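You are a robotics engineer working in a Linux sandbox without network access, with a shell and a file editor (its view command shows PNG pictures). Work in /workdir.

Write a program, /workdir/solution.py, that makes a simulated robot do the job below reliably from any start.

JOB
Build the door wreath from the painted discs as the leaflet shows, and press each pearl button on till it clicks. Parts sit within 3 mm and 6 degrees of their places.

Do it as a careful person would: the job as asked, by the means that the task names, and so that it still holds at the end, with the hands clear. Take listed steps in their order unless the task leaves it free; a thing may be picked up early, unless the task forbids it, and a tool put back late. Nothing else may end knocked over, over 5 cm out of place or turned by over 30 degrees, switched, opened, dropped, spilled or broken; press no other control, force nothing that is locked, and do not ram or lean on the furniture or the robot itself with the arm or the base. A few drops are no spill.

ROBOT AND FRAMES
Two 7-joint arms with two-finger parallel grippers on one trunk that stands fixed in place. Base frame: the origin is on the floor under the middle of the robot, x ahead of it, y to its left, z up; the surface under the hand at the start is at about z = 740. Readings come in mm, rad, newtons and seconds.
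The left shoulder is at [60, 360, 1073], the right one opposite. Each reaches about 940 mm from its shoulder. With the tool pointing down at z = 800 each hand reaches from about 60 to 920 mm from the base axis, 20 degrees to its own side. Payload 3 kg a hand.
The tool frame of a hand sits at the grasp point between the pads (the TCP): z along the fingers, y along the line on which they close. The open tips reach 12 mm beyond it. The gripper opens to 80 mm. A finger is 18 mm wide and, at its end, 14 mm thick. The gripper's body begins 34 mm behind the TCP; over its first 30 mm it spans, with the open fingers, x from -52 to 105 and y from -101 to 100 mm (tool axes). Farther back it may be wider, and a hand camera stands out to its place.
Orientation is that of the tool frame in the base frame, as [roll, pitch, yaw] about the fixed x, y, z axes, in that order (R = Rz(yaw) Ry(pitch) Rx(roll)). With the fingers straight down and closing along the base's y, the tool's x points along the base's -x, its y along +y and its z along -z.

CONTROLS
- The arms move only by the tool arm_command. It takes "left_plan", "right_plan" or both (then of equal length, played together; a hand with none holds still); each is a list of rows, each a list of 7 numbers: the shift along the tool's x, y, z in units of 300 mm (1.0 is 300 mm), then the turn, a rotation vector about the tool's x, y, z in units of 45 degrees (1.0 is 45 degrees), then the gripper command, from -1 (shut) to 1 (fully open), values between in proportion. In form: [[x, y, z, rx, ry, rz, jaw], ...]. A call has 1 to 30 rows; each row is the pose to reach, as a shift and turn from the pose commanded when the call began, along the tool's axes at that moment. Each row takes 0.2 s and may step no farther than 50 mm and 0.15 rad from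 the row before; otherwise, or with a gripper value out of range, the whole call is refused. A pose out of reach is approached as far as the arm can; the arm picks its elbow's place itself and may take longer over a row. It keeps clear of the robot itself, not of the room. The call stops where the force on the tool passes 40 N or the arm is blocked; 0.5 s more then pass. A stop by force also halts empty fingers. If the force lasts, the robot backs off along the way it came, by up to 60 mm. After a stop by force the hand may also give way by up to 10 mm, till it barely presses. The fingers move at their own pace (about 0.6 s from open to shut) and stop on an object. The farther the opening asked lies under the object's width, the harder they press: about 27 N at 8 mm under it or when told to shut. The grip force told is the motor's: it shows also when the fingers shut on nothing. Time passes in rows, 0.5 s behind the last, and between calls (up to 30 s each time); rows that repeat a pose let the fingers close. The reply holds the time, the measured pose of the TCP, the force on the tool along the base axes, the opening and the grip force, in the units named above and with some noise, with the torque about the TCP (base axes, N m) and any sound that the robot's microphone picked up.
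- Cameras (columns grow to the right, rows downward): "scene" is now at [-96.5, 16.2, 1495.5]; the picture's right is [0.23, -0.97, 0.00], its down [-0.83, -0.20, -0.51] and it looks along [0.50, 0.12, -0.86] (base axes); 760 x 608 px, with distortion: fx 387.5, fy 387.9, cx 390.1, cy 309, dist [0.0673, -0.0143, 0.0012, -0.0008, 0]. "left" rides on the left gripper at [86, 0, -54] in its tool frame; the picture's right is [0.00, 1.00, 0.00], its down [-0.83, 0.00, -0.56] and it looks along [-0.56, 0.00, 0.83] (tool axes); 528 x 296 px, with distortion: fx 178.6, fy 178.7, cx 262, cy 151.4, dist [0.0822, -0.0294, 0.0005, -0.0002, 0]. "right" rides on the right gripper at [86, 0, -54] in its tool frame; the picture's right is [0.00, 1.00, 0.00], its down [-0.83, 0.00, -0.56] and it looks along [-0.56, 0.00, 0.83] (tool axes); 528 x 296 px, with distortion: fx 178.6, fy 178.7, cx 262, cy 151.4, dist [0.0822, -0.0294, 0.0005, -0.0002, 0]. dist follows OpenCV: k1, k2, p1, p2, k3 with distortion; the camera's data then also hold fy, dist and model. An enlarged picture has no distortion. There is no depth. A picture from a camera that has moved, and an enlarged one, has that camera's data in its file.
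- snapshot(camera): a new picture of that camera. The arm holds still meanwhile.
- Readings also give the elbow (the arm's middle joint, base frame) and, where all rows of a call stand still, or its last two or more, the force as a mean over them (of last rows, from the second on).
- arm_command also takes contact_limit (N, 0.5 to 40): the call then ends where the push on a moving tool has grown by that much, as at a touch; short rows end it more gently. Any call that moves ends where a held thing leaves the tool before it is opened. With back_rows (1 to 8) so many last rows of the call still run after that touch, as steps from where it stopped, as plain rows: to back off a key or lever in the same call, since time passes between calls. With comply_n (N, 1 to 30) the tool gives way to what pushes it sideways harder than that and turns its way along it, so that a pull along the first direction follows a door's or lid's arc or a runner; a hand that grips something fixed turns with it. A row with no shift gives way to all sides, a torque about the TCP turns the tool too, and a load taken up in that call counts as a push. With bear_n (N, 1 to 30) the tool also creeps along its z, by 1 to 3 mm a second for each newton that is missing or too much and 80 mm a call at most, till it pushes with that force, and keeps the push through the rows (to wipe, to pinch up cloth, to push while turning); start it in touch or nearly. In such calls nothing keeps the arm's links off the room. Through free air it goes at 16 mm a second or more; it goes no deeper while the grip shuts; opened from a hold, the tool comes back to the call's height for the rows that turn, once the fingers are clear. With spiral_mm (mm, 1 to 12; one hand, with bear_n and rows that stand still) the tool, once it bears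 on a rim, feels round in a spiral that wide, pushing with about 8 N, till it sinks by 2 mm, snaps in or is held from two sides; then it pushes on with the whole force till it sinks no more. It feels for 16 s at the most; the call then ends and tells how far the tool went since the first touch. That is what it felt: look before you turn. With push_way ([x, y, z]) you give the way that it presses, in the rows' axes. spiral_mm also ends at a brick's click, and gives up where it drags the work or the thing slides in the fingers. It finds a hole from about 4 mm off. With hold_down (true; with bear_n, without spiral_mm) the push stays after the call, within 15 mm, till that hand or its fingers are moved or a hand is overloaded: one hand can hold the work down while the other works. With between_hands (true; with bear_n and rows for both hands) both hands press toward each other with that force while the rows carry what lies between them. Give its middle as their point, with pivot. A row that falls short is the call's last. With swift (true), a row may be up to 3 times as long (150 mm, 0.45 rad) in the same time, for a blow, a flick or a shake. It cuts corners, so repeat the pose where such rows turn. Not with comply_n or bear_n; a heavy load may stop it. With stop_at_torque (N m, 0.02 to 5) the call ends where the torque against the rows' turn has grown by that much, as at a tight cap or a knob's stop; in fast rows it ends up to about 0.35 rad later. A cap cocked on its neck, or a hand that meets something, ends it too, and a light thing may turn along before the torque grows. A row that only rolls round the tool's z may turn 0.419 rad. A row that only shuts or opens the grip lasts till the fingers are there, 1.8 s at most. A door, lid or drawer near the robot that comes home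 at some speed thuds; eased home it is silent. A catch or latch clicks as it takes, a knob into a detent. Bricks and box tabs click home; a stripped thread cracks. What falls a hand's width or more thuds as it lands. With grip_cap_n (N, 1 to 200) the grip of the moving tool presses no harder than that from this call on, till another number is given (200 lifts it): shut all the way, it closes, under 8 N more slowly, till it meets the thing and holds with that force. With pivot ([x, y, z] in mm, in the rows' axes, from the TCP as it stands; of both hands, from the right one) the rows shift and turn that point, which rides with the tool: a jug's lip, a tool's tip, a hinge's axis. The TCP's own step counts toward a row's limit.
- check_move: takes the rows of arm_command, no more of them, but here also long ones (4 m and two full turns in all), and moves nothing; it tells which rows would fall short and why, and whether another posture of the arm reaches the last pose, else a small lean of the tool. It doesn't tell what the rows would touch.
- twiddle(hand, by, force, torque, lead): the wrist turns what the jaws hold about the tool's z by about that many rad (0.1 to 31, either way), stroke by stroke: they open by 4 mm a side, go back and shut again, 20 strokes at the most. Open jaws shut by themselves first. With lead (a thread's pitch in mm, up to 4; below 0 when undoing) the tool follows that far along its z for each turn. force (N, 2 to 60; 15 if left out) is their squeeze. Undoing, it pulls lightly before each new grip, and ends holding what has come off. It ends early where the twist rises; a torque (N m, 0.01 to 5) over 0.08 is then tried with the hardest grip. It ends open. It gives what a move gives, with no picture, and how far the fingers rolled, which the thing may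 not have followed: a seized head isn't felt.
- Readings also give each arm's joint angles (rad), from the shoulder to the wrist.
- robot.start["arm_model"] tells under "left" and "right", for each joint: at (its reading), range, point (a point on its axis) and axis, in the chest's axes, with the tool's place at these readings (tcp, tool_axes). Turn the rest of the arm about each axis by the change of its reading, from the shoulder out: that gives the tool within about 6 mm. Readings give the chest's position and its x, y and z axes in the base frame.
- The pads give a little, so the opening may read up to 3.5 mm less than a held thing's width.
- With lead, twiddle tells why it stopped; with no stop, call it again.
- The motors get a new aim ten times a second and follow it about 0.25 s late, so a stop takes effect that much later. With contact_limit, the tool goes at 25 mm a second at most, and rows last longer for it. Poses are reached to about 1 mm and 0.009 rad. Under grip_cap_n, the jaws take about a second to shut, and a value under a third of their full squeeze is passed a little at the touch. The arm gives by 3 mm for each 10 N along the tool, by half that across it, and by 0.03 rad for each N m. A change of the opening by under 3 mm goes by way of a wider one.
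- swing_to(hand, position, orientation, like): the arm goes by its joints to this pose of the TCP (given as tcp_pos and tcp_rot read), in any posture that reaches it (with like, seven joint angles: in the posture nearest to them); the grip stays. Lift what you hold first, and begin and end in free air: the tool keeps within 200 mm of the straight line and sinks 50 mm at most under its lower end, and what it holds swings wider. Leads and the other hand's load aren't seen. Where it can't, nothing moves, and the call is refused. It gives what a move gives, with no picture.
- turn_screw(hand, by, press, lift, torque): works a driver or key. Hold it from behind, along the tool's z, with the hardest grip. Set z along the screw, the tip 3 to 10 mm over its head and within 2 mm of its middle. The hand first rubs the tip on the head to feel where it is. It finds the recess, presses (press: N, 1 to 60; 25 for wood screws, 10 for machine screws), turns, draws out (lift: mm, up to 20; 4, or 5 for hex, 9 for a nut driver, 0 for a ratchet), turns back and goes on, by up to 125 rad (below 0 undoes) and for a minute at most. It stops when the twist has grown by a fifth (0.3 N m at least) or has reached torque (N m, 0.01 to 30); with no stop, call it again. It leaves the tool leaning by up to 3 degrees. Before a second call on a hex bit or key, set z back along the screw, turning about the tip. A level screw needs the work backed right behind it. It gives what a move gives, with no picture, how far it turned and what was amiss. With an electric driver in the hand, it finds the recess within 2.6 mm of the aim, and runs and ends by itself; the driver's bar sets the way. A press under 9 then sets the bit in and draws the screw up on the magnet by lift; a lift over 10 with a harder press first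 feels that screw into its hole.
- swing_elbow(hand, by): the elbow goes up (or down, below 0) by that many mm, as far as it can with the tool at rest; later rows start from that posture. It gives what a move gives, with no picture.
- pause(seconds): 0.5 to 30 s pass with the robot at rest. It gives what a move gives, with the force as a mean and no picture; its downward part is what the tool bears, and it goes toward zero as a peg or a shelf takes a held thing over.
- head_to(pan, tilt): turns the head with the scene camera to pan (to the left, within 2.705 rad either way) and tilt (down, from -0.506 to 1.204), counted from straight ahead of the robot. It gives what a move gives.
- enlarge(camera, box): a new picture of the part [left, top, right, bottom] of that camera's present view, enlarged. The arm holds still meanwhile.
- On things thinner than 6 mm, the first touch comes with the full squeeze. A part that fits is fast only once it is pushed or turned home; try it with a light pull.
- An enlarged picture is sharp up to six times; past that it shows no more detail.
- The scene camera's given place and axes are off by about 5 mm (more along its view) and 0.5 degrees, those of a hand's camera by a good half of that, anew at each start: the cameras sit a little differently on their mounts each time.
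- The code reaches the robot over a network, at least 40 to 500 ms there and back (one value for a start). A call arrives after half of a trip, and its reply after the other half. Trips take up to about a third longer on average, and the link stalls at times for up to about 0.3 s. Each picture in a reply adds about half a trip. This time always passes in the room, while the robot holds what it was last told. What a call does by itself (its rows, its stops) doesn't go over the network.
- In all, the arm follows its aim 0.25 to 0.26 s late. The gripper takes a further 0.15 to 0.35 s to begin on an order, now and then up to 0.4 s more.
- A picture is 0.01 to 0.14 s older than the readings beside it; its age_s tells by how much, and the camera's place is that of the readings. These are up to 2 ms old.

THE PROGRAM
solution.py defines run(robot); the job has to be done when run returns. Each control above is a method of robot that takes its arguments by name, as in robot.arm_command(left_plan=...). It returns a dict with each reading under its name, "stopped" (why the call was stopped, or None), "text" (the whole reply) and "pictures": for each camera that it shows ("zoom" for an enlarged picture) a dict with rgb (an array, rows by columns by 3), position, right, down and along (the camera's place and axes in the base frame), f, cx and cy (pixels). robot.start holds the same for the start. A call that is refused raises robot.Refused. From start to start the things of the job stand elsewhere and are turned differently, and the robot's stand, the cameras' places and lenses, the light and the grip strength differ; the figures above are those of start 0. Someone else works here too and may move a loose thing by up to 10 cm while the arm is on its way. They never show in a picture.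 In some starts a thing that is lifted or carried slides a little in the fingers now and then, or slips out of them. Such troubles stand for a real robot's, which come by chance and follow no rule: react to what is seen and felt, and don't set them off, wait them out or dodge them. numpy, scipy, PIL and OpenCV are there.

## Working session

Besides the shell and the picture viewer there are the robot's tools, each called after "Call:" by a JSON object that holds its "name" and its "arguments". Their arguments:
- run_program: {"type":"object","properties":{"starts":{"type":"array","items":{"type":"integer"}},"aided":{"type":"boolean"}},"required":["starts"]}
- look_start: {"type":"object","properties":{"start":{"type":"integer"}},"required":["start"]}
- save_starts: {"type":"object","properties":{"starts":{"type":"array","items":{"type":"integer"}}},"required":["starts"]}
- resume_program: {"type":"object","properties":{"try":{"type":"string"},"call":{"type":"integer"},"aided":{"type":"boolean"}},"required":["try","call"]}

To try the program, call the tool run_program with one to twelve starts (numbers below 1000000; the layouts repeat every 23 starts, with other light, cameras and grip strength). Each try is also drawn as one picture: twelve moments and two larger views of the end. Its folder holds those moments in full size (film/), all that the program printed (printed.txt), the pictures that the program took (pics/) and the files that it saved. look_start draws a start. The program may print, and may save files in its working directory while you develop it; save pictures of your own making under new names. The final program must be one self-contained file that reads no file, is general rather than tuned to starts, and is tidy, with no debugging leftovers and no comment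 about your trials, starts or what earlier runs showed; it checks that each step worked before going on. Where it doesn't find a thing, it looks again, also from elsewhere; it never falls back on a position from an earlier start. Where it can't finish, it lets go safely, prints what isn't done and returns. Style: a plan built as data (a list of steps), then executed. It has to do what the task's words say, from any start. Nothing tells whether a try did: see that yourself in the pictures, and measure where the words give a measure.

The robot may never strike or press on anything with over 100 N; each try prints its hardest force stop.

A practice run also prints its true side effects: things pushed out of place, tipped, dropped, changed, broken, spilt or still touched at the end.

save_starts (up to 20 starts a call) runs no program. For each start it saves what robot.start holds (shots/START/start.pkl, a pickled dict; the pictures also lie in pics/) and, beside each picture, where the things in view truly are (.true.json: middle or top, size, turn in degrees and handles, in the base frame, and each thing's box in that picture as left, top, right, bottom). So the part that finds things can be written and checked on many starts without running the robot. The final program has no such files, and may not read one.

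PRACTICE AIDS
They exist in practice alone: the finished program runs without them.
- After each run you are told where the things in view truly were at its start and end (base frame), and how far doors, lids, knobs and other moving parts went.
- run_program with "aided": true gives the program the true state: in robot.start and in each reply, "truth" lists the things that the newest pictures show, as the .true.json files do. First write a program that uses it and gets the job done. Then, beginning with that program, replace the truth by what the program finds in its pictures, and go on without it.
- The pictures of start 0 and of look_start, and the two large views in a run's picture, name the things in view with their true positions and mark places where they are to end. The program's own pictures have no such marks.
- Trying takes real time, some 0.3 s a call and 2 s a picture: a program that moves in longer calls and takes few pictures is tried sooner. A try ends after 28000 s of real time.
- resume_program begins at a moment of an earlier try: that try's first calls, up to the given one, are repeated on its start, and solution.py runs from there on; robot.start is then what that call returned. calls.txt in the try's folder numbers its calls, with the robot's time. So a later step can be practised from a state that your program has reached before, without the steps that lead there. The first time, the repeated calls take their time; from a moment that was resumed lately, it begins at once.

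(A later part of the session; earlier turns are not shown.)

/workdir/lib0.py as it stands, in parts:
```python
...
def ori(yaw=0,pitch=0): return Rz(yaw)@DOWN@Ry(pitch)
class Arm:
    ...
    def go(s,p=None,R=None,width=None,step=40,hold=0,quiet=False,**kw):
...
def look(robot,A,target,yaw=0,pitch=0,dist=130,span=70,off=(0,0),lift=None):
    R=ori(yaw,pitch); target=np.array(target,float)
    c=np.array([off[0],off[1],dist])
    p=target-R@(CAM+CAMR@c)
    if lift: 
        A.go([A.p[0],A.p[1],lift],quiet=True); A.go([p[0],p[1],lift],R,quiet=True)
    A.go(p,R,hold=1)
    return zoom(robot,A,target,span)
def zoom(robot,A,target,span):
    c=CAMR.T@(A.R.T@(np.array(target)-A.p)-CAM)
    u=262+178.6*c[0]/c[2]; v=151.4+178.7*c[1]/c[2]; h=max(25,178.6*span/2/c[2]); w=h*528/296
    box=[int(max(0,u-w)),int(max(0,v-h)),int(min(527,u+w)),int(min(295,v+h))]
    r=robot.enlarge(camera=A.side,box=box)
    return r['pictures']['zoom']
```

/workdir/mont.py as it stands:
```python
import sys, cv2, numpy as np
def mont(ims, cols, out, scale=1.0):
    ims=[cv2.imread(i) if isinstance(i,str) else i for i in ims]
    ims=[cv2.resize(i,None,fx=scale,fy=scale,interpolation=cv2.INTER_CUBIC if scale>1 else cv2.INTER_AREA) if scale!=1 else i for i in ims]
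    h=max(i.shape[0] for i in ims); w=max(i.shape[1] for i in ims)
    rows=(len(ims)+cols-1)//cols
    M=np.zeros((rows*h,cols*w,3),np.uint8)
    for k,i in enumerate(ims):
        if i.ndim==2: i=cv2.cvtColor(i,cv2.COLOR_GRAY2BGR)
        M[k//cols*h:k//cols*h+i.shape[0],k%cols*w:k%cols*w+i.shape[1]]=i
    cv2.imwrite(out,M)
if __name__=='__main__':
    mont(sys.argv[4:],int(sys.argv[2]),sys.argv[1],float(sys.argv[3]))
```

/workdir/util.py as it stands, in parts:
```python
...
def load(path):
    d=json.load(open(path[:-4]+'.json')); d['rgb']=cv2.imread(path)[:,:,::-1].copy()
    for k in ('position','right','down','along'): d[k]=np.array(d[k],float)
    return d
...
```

```bash
cd /workdir; d=$(ls -d runs/* | tail -1); echo $d; cut -c1-700 $d/printed.txt; cp $d/views.pkl views1.pkl; cat > showv.py <<'E'
import pickle,cv2,sys
from mont import mont
V=pickle.load(open(sys.argv[1],'rb'))
ims=[]
for k,(n,z,p,R) in enumerate(V):
    im=z['rgb'][:,:,::-1].copy(); cv2.putText(im,f'{k} {n}',(5,20),0,.6,(255,0,0),2); ims.append(im)
mont(ims,4,'v/a.png',0.9)
E
python3 showv.py views1.pkl
```

```text
runs/006_start0
go left [400. 300. 900.] got [399.6 300.5 900. ] rot err [ 0.09 -0.17  0.03] F [ 0.6  0.6 -0.7] w 40.2 stop None clock 2.2 real 1.1 []
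raw [0 0 0] {} moved [-0.4 -0.2 -0.2] [400.  300.3 900.2] [ 0.03 -0.   -0.03]
raw [0 0 0] {} moved [0. 0. 0.] [400.  300.3 900.2] [ 0.03 -0.   -0.03]
raw [0 0 0] {} moved [0. 0. 0.] [400.  300.3 900.2] [ 0.03 -0.   -0.03]
raw [0 0 0] {} moved [0. 0. 0.] [400.  300.3 900.2] [ 0.03 -0.   -0.03]
raw [0.3 0.  0. ] {} moved [0. 0. 0.] [400.  300.3 900.2] [ 0.03 -0.   -0.03]
raw [0.3 0.  0. ] {} moved [ 1.2 -0.3  0.1] [398.8 300.  900.1] [ 0.03 -0.   -0.03]
raw [0.3 0.  0. ] {} moved [-0.   0.1 -0. ] [398.8 300.1 900.1] [ 0.03 -0.   -0.03]
raw [0.3 0.  0. ] {} moved [0. 0. 0.] [398.8 300.1 900.1] [ 0.03 -0.   -0.03]
raw [0. 0. 2.] {} moved [-0.2 -0.1  2. ] [399.  300.  898.1] [ 0.03 -0.   -0.03]
raw [0. 0. 2.] {} moved [ 0.1 -0.1  2. ] [398.9 299.9 896.1] [ 0.03 -0.   -0.03]
raw [0. 0. 2.] {} moved [-0.   0.3  2.1] [398.9 300.2 894. ] [ 0.03 -0.   -0.03]
raw [0. 0. 2.] {} moved [ 0.  -0.1  2. ] [398.9 300.1 892. ] [ 0.03 -0.   -0.03]
raw [ 0.  0. 10.] {'contact_limit': 4} moved [ 0.5  -0.19  9.7 ] [398.4 299.9 882.3] [ 0.03 -0.   -0.03]
raw [ 0.  0. 10.] {'contact_limit': 4} moved [-0.3   0.41 10.4 ] [398.7 300.3 871.9] [ 0.03 -0.   -0.03]
raw [ 0.  0. 10.] {'contact_limit': 4} moved [ 0.2   0.21 10.6 ] [398.5 300.5 861.3] [ 0.03 -0.   -0.03]
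raw [  0.   0. -10.] {} moved [ -1.2    0.19 -11.  ] [399.7 300.7 872.3] [ 0.03 -0.   -0.03]
raw [  0.   0. -10.] {} moved [ 0.7  -0.81 -9.7 ] [399.  299.9 882. ] [ 0.03 -0.   -0.03]
raw [  0.   0. -10.] {} moved [ -0.3    0.09 -10.1 ] [399.3 300.  892.1] [ 0.03 -0.   -0.03]
raw [0 0 0] {} moved [ 0.1  0.  -0. ] [399.2 300.  892.1] [ 0.03 -0.   -0.03]
raw [0 0 0] {} moved [0. 0. 0.] [399.2 300.  892.1] [ 0.03 -0.   -0.03]
raw [0 0 0] {} moved [0. 0. 0.] [399.2 300.  892.1] [ 0.03 -0.   -0.03]
go left [309.24 430.5  764.2 ] got [309.  431.3 763.4] rot err [0.03 0.   0.09] F [-0.3 -0.1 -0.2] w 36.1 stop None clock 34.1 real 0.9 []
go left [309.  431.3 763.4] got [308.9 431.3 763.4] rot err [0. 0. 0.] F [ 0.5 -0.2 -0.3] w 19.8 stop None clock 35.5 real 0.9 []
grip 27.7
go left [309.24 430.5  860.  ] got [309.7 430.  860.1] rot err [0. 0. 0.] F [ 1.7 -0.2 -0.2] w 19.8 stop None clock 37.0 real 1.3 []
go left [533.12 242.7  805.5 ] got [532.9 242.5 805.3] rot err [ 0.03  0.11 -0.15] F [ 0.2 -0.4  0.1] w 19.8 stop None clock 40.4 real 1.0 []
go left [533.12 242.7  767.  ] got [532.8 242.4 768.2] rot err [ 0.03  0.11 -0.15] F [-0.6  0.9 -0.1] w 19.8 stop stopped in row 13 (left hand): the force on the tool changed by as much as was asked; the commanded pose now lies on the row's line, as far along as the tool got clock 44.2 real 3.5 []
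['clock: 44.2', 'left_tcp_pos: [532.8, 242.4, 768.2]', 'left_tcp_rot: [-3.141, -0.002, 2.097]', 'left_wrist_force: [-0.6, 0.9, -0.1]', 'left_torque: [0.03, -0.01, 0.01]', 'left_gripper_width: 19.8', 'left_gripper_force: 27.0', 'left_joint angles: [-1.511, -1.422, 1.85, 2.276, 1.635, 1.262, -1.679]', 'left_elbow: [121.8, 42.4, 1097.4]', "left joints allow a turn about the tool's z of: [1.92, -3.665]", "stopped in row 13 (left hand): the force on the tool changed by as much as was asked; the commanded pose now lies on the row's line, as far along as the tool got"]
go left [532.8 242.4 768.2] got [532.8 242.4 768.2] rot err [0. 0. 0.] F [-0.5  0.7 -0.5] w 33.9 stop None clock 45.6 real 0.9 []
go left [533.12 242.7  830.  ] got [533.4 243.1 830.2] rot err [0. 0. 0.] F [-0.6 -0.2 -0.7] w 33.9 stop None clock 46.8 real 0.6 []
go left [456.25 439.6  764.2 ] got [457.1 439.6 764.4] rot err [ 0.21 -0.   -0.09] F [ 0.1  0.1 -0.1] w 42.0 stop None clock 52.8 real 0.7 []
go left [457.1 439.6 764.4] got [457.2 439.4 764.5] rot err [-0.11 -0.    0.  ] F [-0.4 -0.5  0.2] w 25.6 stop None clock 54.5 real 2.0 []
grip 27.1
go left [456.25 439.6  860.  ] got [456.2 439.3 859.5] rot err [ 0.11 -0.11  0.  ] F [0.5 0.  0. ] w 25.6 stop None clock 55.9 real 1.7 []
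go left [533.12 242.7  805.5 ] got [531.8 242.5 805.7] rot err [-0.09  0.   -0.32] F [ 0.2 -0.3  0.1] w 25.6 stop None clock 59.4 real 1.0 []
go left [533.12 242.7  779.  ] got [533.8 242.9 781.4] rot err [-0.09 -0.    0.26] F [-0.3 -0.4  0.6] w 25.6 stop stopped in row 9 (left hand): the force on the tool changed by as much as was asked; the commanded pose now lies on the row's line, as far along as the tool got clock 62.2 real 3.8 []
['clock: 62.2', 'left_tcp_pos: [533.8, 242.9, 781.4]', 'left_tcp_rot: [3.14, 0.0, 3.137]', 'left_wrist_force: [-0.3, -0.4, 0.6]', 'left_torque: [0.0, -0.02, 0.01]', 'left_gripper_width: 25.6', 'left_gripper_force: 26.5', 'left_joint angles: [-1.499, -1.429, 1.817, 2.286, 1.623, 1.292, -0.637]', 'left_elbow: [117.6, 39.0, 1095.7]', "left joints allow a turn about the tool's z of: [2.967, -2.618]", "stopped in row 9 (left hand): the force on the tool changed by as much as was asked; the commanded pose now lies on the row's line, as far along as the tool got"]
go left [533.8 242.9 781.4] got [533.8 242.9 781.4] rot err [0. 0. 0.] F [-0.5  0.2  0.1] w 39.8 stop None clock 63.6 real 1.9 []
go left [533.12 242.7  840.  ] got [532.  242.8 839.7] rot err [-0.   -0.11 -0.06] F [-0.1 -0.6 -0.6] w 39.8 stop None clock 64.8 real 1.2 []
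go left [304.  -58.  763.2] got [303.8 -57.5 763.7] rot err [0.32 0.   0.09] F [-0.9 -0.7  0.3] w 31.8 stop None clock 71.6 real 1.2 []
go left [303.8 -57.5 763.7] got [303.7 -57.5 763.8] rot err [-0.53  0.11 -0.  ] F [0.2 0.2 0.1] w 16.7 stop None clock 72.9 real 1.3 []
grip 27.3
go left [304. -58. 860.] got [304.9 -58.5 860.4] rot err [0. 0. 0.] F [-0.6  0.3 -0.5] w 16.7 stop None clock 74.3 real 2.6 []
go left [533.12 242.7  804.5 ] got [533.4 243.2 803.3] rot err [0.21 0.   0.03] F [-0.5  0.2 -0.4] w 16.7 stop None clock 78.2 real 1.7 []
go left [533.12 242.7  792.  ] got [532.7 242.7 794.9] rot err [-0.21  0.11  0.03] F [-0.3 -0.4  0.6] w 16.7 stop stopped in row 4 (left hand): the force on the tool changed by as much as was asked; the commanded pose now lies on the row's line, as far along as the tool got clock 80.1 real 4.2 []
['clock: 80.1', 'left_tcp_pos: [532.7, 242.7, 794.9]', 'left_tcp_rot: [3.138, -0.002, 3.141]', 'left_wrist_force: [-0.3, -0.4, 0.6]', 'left_torque: [-0.01, 0.02, 0.01]', 'left_gripper_width: 16.7', 'left_gripper_force: 27.3', 'left_joint angles: [-1.562, -1.152, 1.888, 2.3, 1.435, 1.065, -0.616]', 'left_elbow: [137.7, 60.2, 1177.7]', "left joints allow a turn about the tool's z of: [3.665, -2.618]", 'heard: snap', "stopped in row 4 (left hand): the force on the tool changed by as much as was asked; the commanded pose now lies on the row's line, as far along as the tool got"]
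go left [533.12 242.7  786.  ] got [532.9 242.7 794.9] rot err [-0.21  0.11  0.03] F [ 0.  -0.3  0.2] w 16.7 stop stopped in row 4 (left hand): the force on the tool changed by as much as was asked; the commanded pose now lies on the row's line, as far along as the tool got clock 81.8 real 5.0 []
['clock: 81.8', 'left_tcp_pos: [532.9, 242.7, 794.9]', 'left_tcp_rot: [3.138, -0.002, 3.141]', 'left_wrist_force: [0.0, -0.3, 0.2]', 'left_torque: [-0.03, -0.05, 0.01]', 'left_gripper_width: 16.7', 'left_gripper_force: 26.8', 'left_joint angles: [-1.562, -1.15, 1.888, 2.299, 1.435, 1.063, -0.616]', 'left_elbow: [137.7, 60.2, 1177.7]', "left joints allow a turn about the tool's z of: [3.665, -2.618]", "stopped in row 4 (left hand): the force on the tool changed by as much as was asked; the commanded pose now lies on the row's line, as far along as the tool got"] ['stopped', 'text', 'clock', 'chest position', 'chest axes', 'head pan, tilt', 'truth', 'pictures']
go left [533.12 242.7  786.  ] got [532.9 242.6 794.9] rot err [-0.21 -0.    0.03] F [-0.6  0.2  0.8] w 16.7 stop stopped in row 5 (left hand): the force on the tool changed by as much as was asked; the commanded pose now lies on the row's line, as far along as the tool got clock 83.8 real 4.0 []
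['clock: 83.8', 'left_tcp_pos: [532.9, 242.6, 794.9]', 'left_tcp_rot: [3.138, 0.0, 3.141]', 'left_wrist_force: [-0.6, 0.2, 0.8]', 'left_torque: [-0.03, -0.03, 0.04]', 'left_gripper_width: 16.7', 'left_gripper_force: 26.9', 'left_joint angles: [-1.562, -1.148, 1.89, 2.3, 1.436, 1.061, -0.616]', 'left_elbow: [135.7, 60.5, 1178.3]', "left joints allow a turn about the tool's z of: [3.665, -2.618]", "stopped in row 5 (left hand): the force on the tool changed by as much as was asked; the commanded pose now lies on the row's line, as far along as the tool got"] ['stopped', 'text', 'clock', 'chest position', 'chest axes', 'head pan, tilt', 'truth', 'pictures']
go left [533.12 242.7  786.  ] got [533.2 242.9 794.7] rot err [-0.21 -0.    0.03] F [-0.6  0.4  0.2] w 16.7 stop stopped in row 7 (left hand): the force on the tool changed by as much as was asked; the commanded pose now lies on the row's line, as far along as the tool got clock 86.1 real 6.2 []
['clock: 86.1', 'left_tcp_pos: [533.2, 242.9, 794.7]', 'left_tcp_rot: [3.138, 0.0, 3.141]', 'left_wrist_force: [-0.6, 0.4, 0.2]', 'left_torque: [-0.02, -0.03, 0.0]', 'left_gripper_width: 16.7', 'left_gripper_force: 27.5', 'left_joint angles: [-1.564, -1.148, 1.89, 2.299, 1.435, 1.059, -0.616]', 'left_elbow: [135.7, 60.5, 1178.3]', "left joints allow a turn about the tool's z of: [3.665, -2.618]", "stopped in row 7 (left hand): the force on the tool changed by as much as was asked; the commanded pose now lies on the row's line, as far along as the tool got"] ['stopped', 'text', 'clock', 'chest position', 'chest axes', 'head pan, tilt', 'truth', 'pictures']
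go left [533.12 242.7  786.  ] got [532.7 242.7 794.6] rot err [ 0.21 -0.23  0.02] F [-0.5  0.2  1. ] w 16.7 stop stopped in row 8 (left hand): the force on the tool changed by as much as was asked; the commanded pose now lies on the row's line, as far along as the tool got clock 88.5 real 7.6 []
['clock: 88.5', 'left_tcp_pos: [532.7, 242.7, 794.6]', 'left_tcp_rot: [-3.138, 0.004, -3.142]', 'left_wrist_force: [-0.5, 0.2, 1.0]', 'left_torque: [0.04, -0.05, -0.07]', 'left_gripper_width: 16.7', 'left_gripper_force: 26.9', 'left_joint angles: [-1.566, -1.141, 1.892, 2.302, 1.442, 1.056, -0.623]', 'left_elbow: [137.4, 60.8, 1183.7]', "left joints allow a turn about the tool's z of: [3.665, -2.618]", "stopped in row 8 (left hand): the force on the tool changed by as much as was asked; the commanded pose now lies on the row's line, as far along as the tool got"] ['stopped', 'text', 'clock', 'chest position', 'chest axes', 'head pan, tilt', 'truth', 'pictures']
go left [532.7 242.7 794.6] got [532.7 242.8 794.6] rot err [0. 0. 0.] F [ 0.8 -0.7  0.5] w 29.6 stop None clock 89.9 real 2.3 []
go left [533.12 242.7  850.  ] got [532.6 242.1 850.4] rot err [0. 0. 0.] F [ 0.5 -0.2  0. ] w 29.6 stop None clock 91.2 real 0.7 []
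go left [360. 193. 880.] got [359.4 194.7 880. ] rot err [-0.   -0.17 -0.11] F [-0.7 -0.8 -0.3] w 21.5 stop None clock 93.0 real 1.3 []
under 86 0 -47.60000000000002 [0.   0.01 0.03] 
under 70 0 -32.60000000000002 [-0.01  0.   -0.02] stopped in row 4 (left hand): the force on the tool changed by as much
under 100 0 -47.80000000000007 [-0.02  0.01  0.03] 
under 50 0 -32.700000000000045 [-0.02 -0.04  0.03] stopped in row 5 (left hand): the force on the tool changed by as much
under 86 22 -35.39999999999998 [-0.01  0.02  0.02] stopped in row 5 (left hand): the force on the tool changed by as much
under 28 60 -35.39999999999998 [0.   0.02 0.  ] stopped in row 5 (left hand): the force on the tool changed by as much
under -28 60 -48.200000000000045 [ 0.01 -0.01  0.02] 
under -38 60 -48.200000000000045 [-0.07  0.01 -0.01] 
under -38 0 -45.89999999999998 [-0.01 -0.01  0.01] stopped in row 8 (left hand): the force on the tool changed by as much
under -47 0 -45.60000000000002 [-0.03 -0.03 -0.02] stopped in row 8 (left hand): the force on the tool changed by as much
under 0 95 -35.30000000000007 [ 0.01 -0.01 -0.02] stopped in row 5 (left hand): the force on the tool changed by as much
go left [310.5  97.6 900. ] got [309.4  97.9 899.5] rot err [0. 0. 0.] F [-0.5  0.1  0.6] w 21.5 stop None clock 149.9 real 2.2 []
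```

View /workdir/v/a.png

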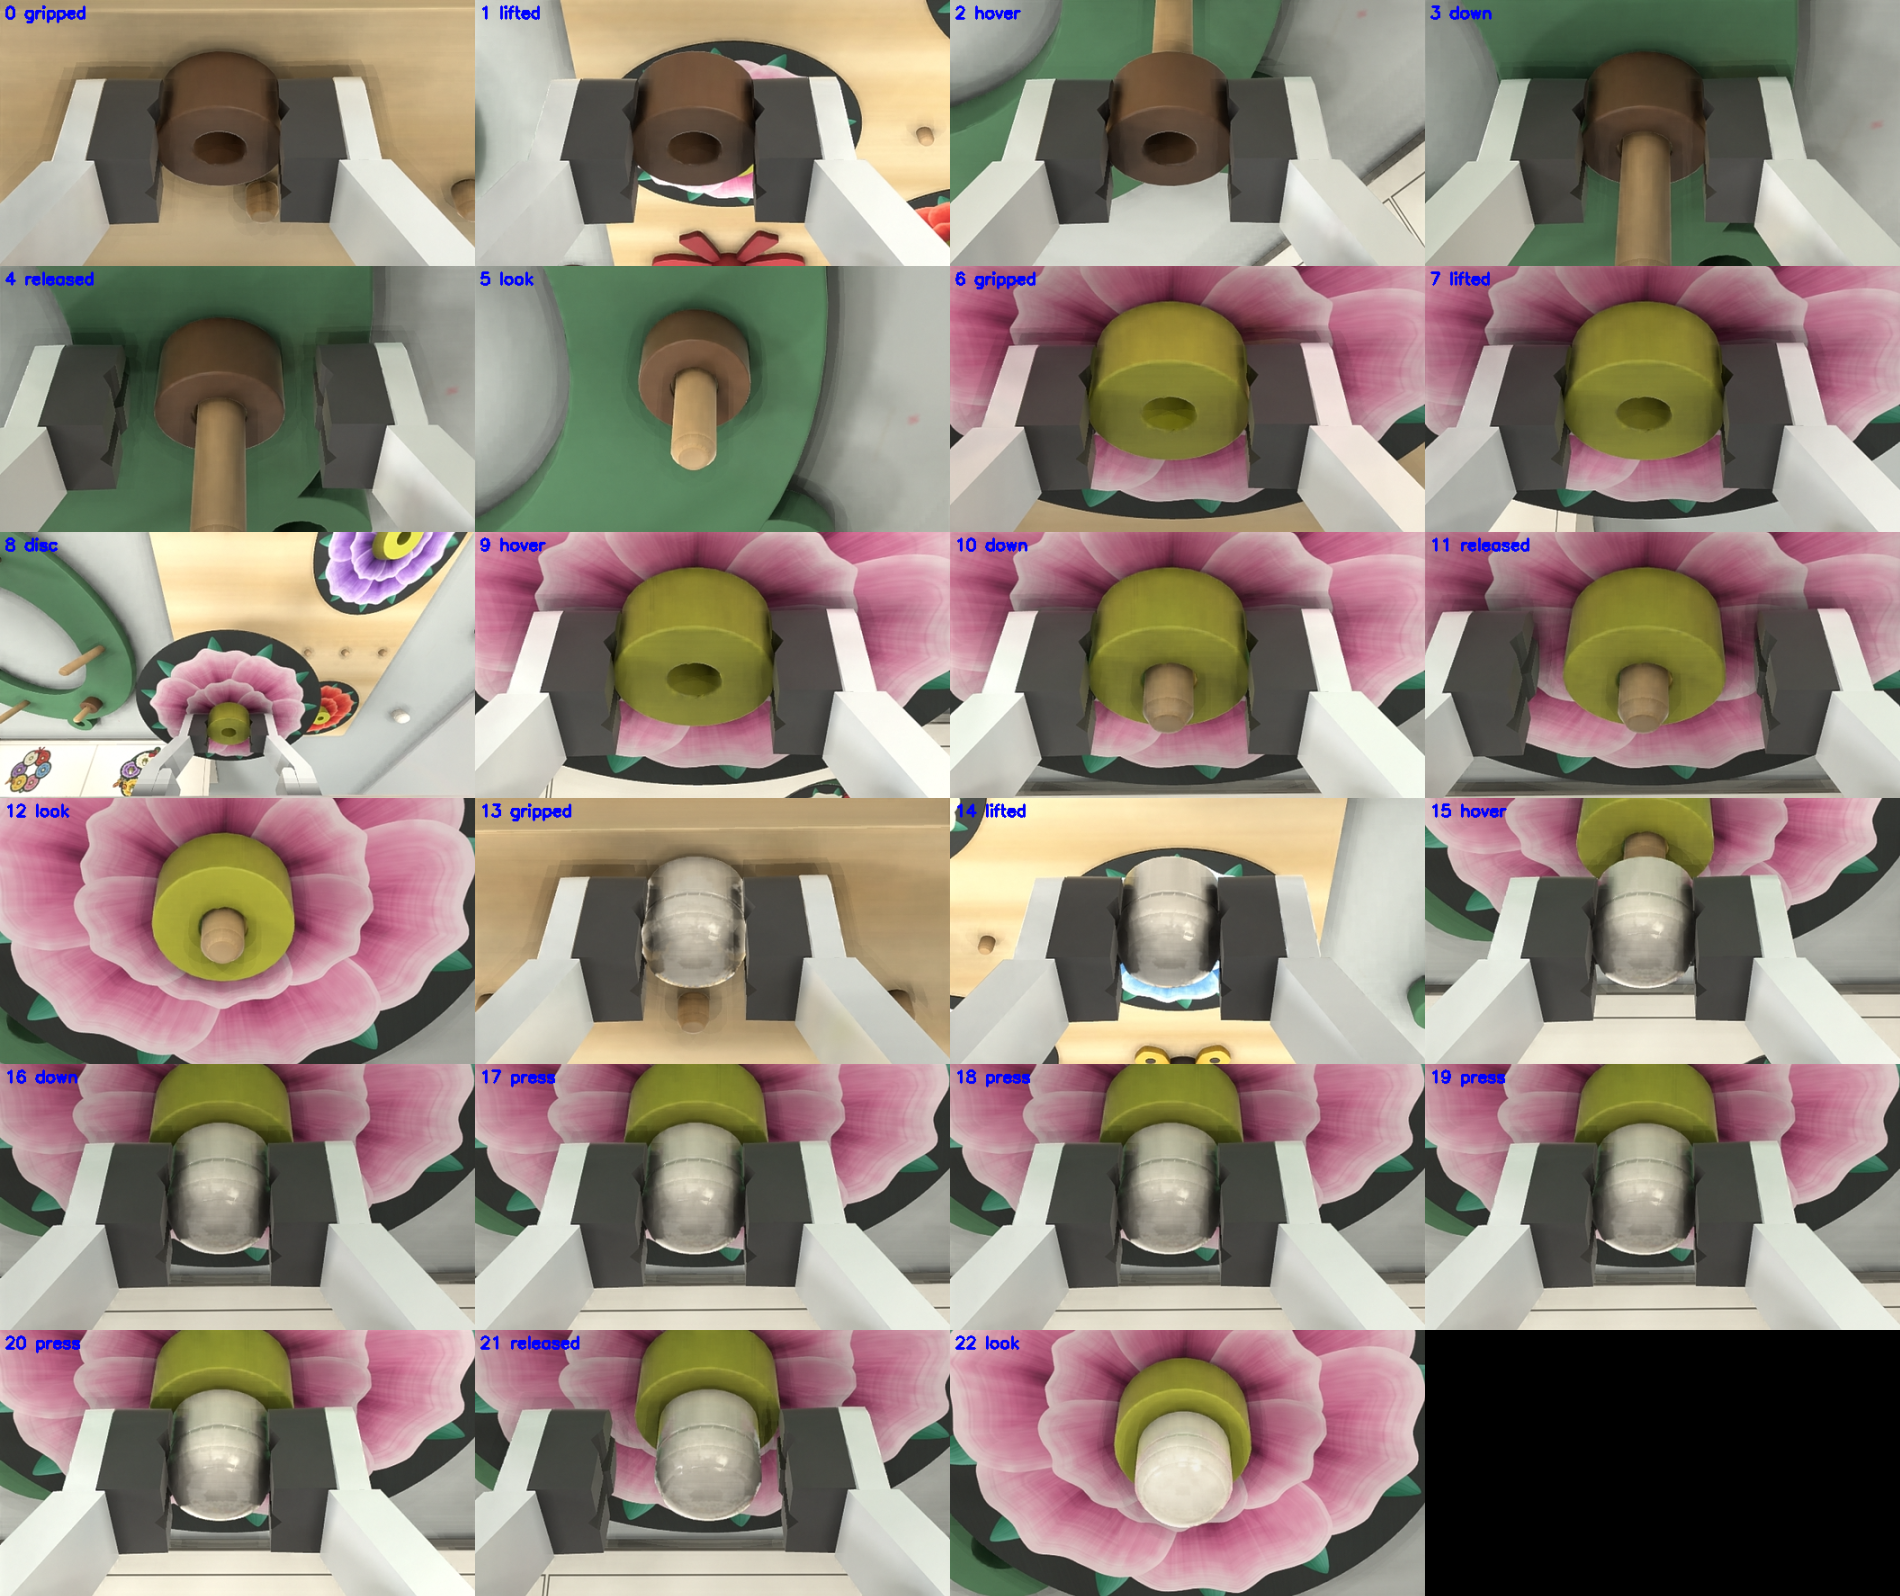

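```bash
cd /workdir; cat > exp.py <<'E'
def run(robot):
    L=Arm(robot,'left'); R=Arm(robot,'right')
    R.go([350,-450,1050],quiet=True)
    L.go([480,300,950],ori(),quiet=True)
    out=[]
    def rec(name,A,*a,**k):
        z=look(robot,A,*a,**k); out.append((name,z,A.p,A.R))
    for yaw,pitch,dist,off in [(0,0,130,(0,0)),(80,0,140,(0,20)),(-60,0,130,(0,0)),(-90,0,220,(0,0)),(0,25,130,(0,0)),(0,0,220,(80,0))]:
        rec('pink',L,[456,440,763],yaw,pitch,dist,90,off)
    rec('boardL',L,[470,510,749],0,30,300,360,lift=950)
    rec('boardL',L,[470,510,749],-40,0,300,360)
    rec('leafL',L,[660,400,780],-30,-10,260,260)
    rec('leafL',L,[720,400,800],-80,-15,230,300)
    rec('wall',L,[500,790,740],90,0,260,300,lift=950)
    rec('above',L,[665,85,785],0,-25,170,100,lift=950)
    for dy,dz in [(0,0),(-20,15),(20,15),(-20,-15),(20,-15)]:
        out.append(('above',zoom(robot,L,[665+dz*.45,85+dy,785+dz],20),L.p,L.R))
    rec('leafR',L,[660,-20,780],0,-10,260,260)
    rec('boardR',L,[470,-125,749],-40,0,300,360,lift=950)
    rec('boardR',L,[470,-125,749],0,20,300,360)
    for yaw,pitch in [(0,0),(0,30),(50,0),(-70,0),(0,-20),(-140,0)]:
        rec('fly',L,[577,-60,760],yaw,pitch,150,70)
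    for yaw,pitch in [(0,0),(-70,-25),(-140,-25),(-70,25)]:
        rec('pearl',L,[304,-58,757],yaw,pitch,140,30,lift=850)
    L.go([420,100,1000],ori(-40),quiet=True)
    R.go([450,-250,1000],ori(90,-55),quiet=True)
    for yaw in (0,-90,-180):
        L.go([450,100,900],ori(yaw),width=24,quiet=True)
        out.append(('hand',zoom(robot,R,[450,100,1020],360),L.p,L.R))
    pickle.dump(out,open('views.pkl','wb'))
E
cat lib0.py exp.py > solution.py
```

```text
(no output)
```

Call:
{"name": "run_program", "arguments": {"starts": [0], "aided": true}}

```text
start 0: the program ran to its end; ended at 109 s after 81 calls; force stops 0; side effects: none; picture: runs/007_start0/film.png
truly, at the start (base frame, mm): wreath ring middle [448.0, 190.0, 772.0], turned -90.0 degrees; short spacer middle [606.0, 346.0, 746.0], turned -2.0 degrees; violet flower disc middle [353.0, 570.0, 756.0], turned -90.0 degrees; tall spacer middle [336.0, -337.0, 754.0], turned 70.0 degrees; yellow flower disc middle [353.0, -190.0, 756.0], turned -40.0 degrees; short spacer middle [309.0, 431.0, 755.0], turned -113.0 degrees; pink flower disc middle [456.0, 440.0, 756.0], turned 10.0 degrees; tall spacer middle [456.0, -193.0, 763.0], turned -90.0 degrees; blue flower disc middle [456.0, -60.0, 756.0], turned 60.0 degrees; red flower disc middle [559.0, 570.0, 756.0], turned 110.0 degrees; tall spacer middle [349.0, 25.0, 750.0], turned 2.0 degrees; white flower disc middle [559.0, -190.0, 756.0], turned 160.0 degrees; wooden bow middle [566.0, 440.0, 758.0], turned -90.0 degrees; wooden butterfly middle [577.0, -60.0, 758.0], turned -90.0 degrees; pearl button middle [573.0, 709.0, 748.0], turned -127.0 degrees; pearl button middle [304.0, -58.0, 757.0], turned 147.0 degrees
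truly, at the end (base frame, mm): wreath ring middle [448.0, 190.0, 772.0], turned -90.0 degrees; short spacer middle [606.0, 346.0, 746.0], turned -2.0 degrees; violet flower disc middle [353.0, 570.0, 756.0], turned -90.0 degrees; tall spacer middle [336.0, -337.0, 754.0], turned 70.0 degrees; yellow flower disc middle [353.0, -190.0, 756.0], turned -40.0 degrees; short spacer middle [309.0, 431.0, 755.0], turned -113.0 degrees; pink flower disc middle [456.0, 440.0, 756.0], turned 10.0 degrees; tall spacer middle [456.0, -193.0, 763.0], turned -90.0 degrees; blue flower disc middle [456.0, -60.0, 756.0], turned 60.0 degrees; short spacer middle [428.0, 729.0, 746.0], turned -48.0 degrees; red flower disc middle [559.0, 570.0, 756.0], turned 110.0 degrees; tall spacer middle [349.0, 25.0, 750.0], turned 2.0 degrees; white flower disc middle [559.0, -190.0, 756.0], turned 160.0 degrees; wooden bow middle [566.0, 440.0, 758.0], turned -90.0 degrees; wooden butterfly middle [577.0, -60.0, 758.0], turned -90.0 degrees; pearl button middle [573.0, 709.0, 748.0], turned -127.0 degrees
 563.6 942.7] rot err [ 0.21 -0.11 -0.09] F [-0.4  0.5  0.1] w 80.0 stop None clock 27.0 real 1.1 []
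go left [584.51 443.59 928.16] got [583.6 443.3 928.7] rot err [-0.05  0.09  0.23] F [ 0.3 -0.3  0. ] w 80.0 stop None clock 29.2 real 1.0 []
go left [706.62 475.88 920.39] got [706.3 475.9 919.9] rot err [-0.09  0.1   0.02] F [-0.6  0.1 -0.5] w 80.0 stop None clock 31.7 real 1.1 []
go left [500.   729.88 901.05] got [498.9 728.6 900.5] rot err [-0.09 -0.17  0.01] F [-0.4  0.4  0.4] w 80.0 stop None clock 39.0 real 1.3 []
go left [619.75  85.   859.46] got [618.9  86.1 859.3] rot err [ 0.13 -0.1   0.08] F [-0.6  1.5  0.2] w 80.0 stop None clock 45.6 real 1.3 []
go left [572.83 -20.   928.16] got [573.1 -20.5 929.2] rot err [ 0.18  0.26 -0.15] F [-0.4  0.1  0.3] w 80.0 stop None clock 48.5 real 1.0 []
go left [406.72 -71.91 943.13] got [405.9 -72.8 943.2] rot err [-0.03  0.11  0.03] F [-0.2 -0.5 -0.6] w 80.0 stop None clock 52.4 real 0.6 []
go left [ 458.78 -125.    959.67] got [ 459.5 -124.6  960.4] rot err [ 0.12 -0.   -0.09] F [ 1.8  0.6 -0.3] w 80.0 stop None clock 54.6 real 2.5 []
go left [578.7  -60.   830.07] got [579.  -60.2 829.4] rot err [0.02 0.17 0.03] F [0.8 0.4 0.2] w 80.0 stop None clock 56.6 real 2.4 []
go left [613.5  -60.   819.83] got [613.4 -59.1 820.3] rot err [-0.11 -0.21  0.03] F [ 0.1  0.9 -1. ] w 80.0 stop None clock 58.5 real 1.8 []
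go left [578.09 -58.7  830.07] got [577.9 -59.2 830.7] rot err [-0.02  0.17 -0.28] F [ 0.1  0.6 -0.1] w 80.0 stop None clock 61.1 real 3.0 []
go left [577.58 -61.6  830.06] got [577.2 -61.2 829.5] rot err [-0.26  0.29  0.28] F [ 0.2 -0.3 -0.1] w 80.0 stop None clock 65.2 real 3.1 []
go left [554.63 -60.   826.42] got [555.3 -60.2 826.3] rot err [ 0.44  0.12 -0.46] F [0.2 0.7 0.2] w 80.0 stop None clock 68.2 real 2.3 []
go left [575.7  -61.09 830.06] got [575.1 -60.9 830.3] rot err [0.02 0.4  0.12] F [-0.3 -0.2  0.1] w 80.0 stop None clock 72.8 real 5.1 []
go left [311.32 -58.   818.79] got [311.1 -58.9 819. ] rot err [0.26 0.11 0.09] F [-0.1  0.2 -0.1] w 80.0 stop None clock 79.1 real 1.1 []
go left [297.34 -39.69 816.1 ] got [296.5 -39.3 815.5] rot err [-0.05  0.13  0.1 ] F [-0.2 -0.1  0.4] w 80.0 stop None clock 83.8 real 0.6 []
go left [318.92 -45.48 816.1 ] got [318.8 -44.9 815.5] rot err [ 0.11  0.3  -0.46] F [0.9 0.5 1. ] w 80.0 stop None clock 89.3 real 1.2 []
go left [315.2  -88.77 809.91] got [315.  -88.9 809.1] rot err [-0.19  0.21  0.2 ] F [1.  0.1 0.6] w 80.0 stop None clock 94.4 real 0.7 []
```

```bash
cd /workdir; d=$(ls -d runs/* | tail -1); echo $d; grep -v "stop None" $d/printed.txt; cp $d/views.pkl views2.pkl; python3 showv.py views2.pkl
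```

```text
runs/007_start0
```

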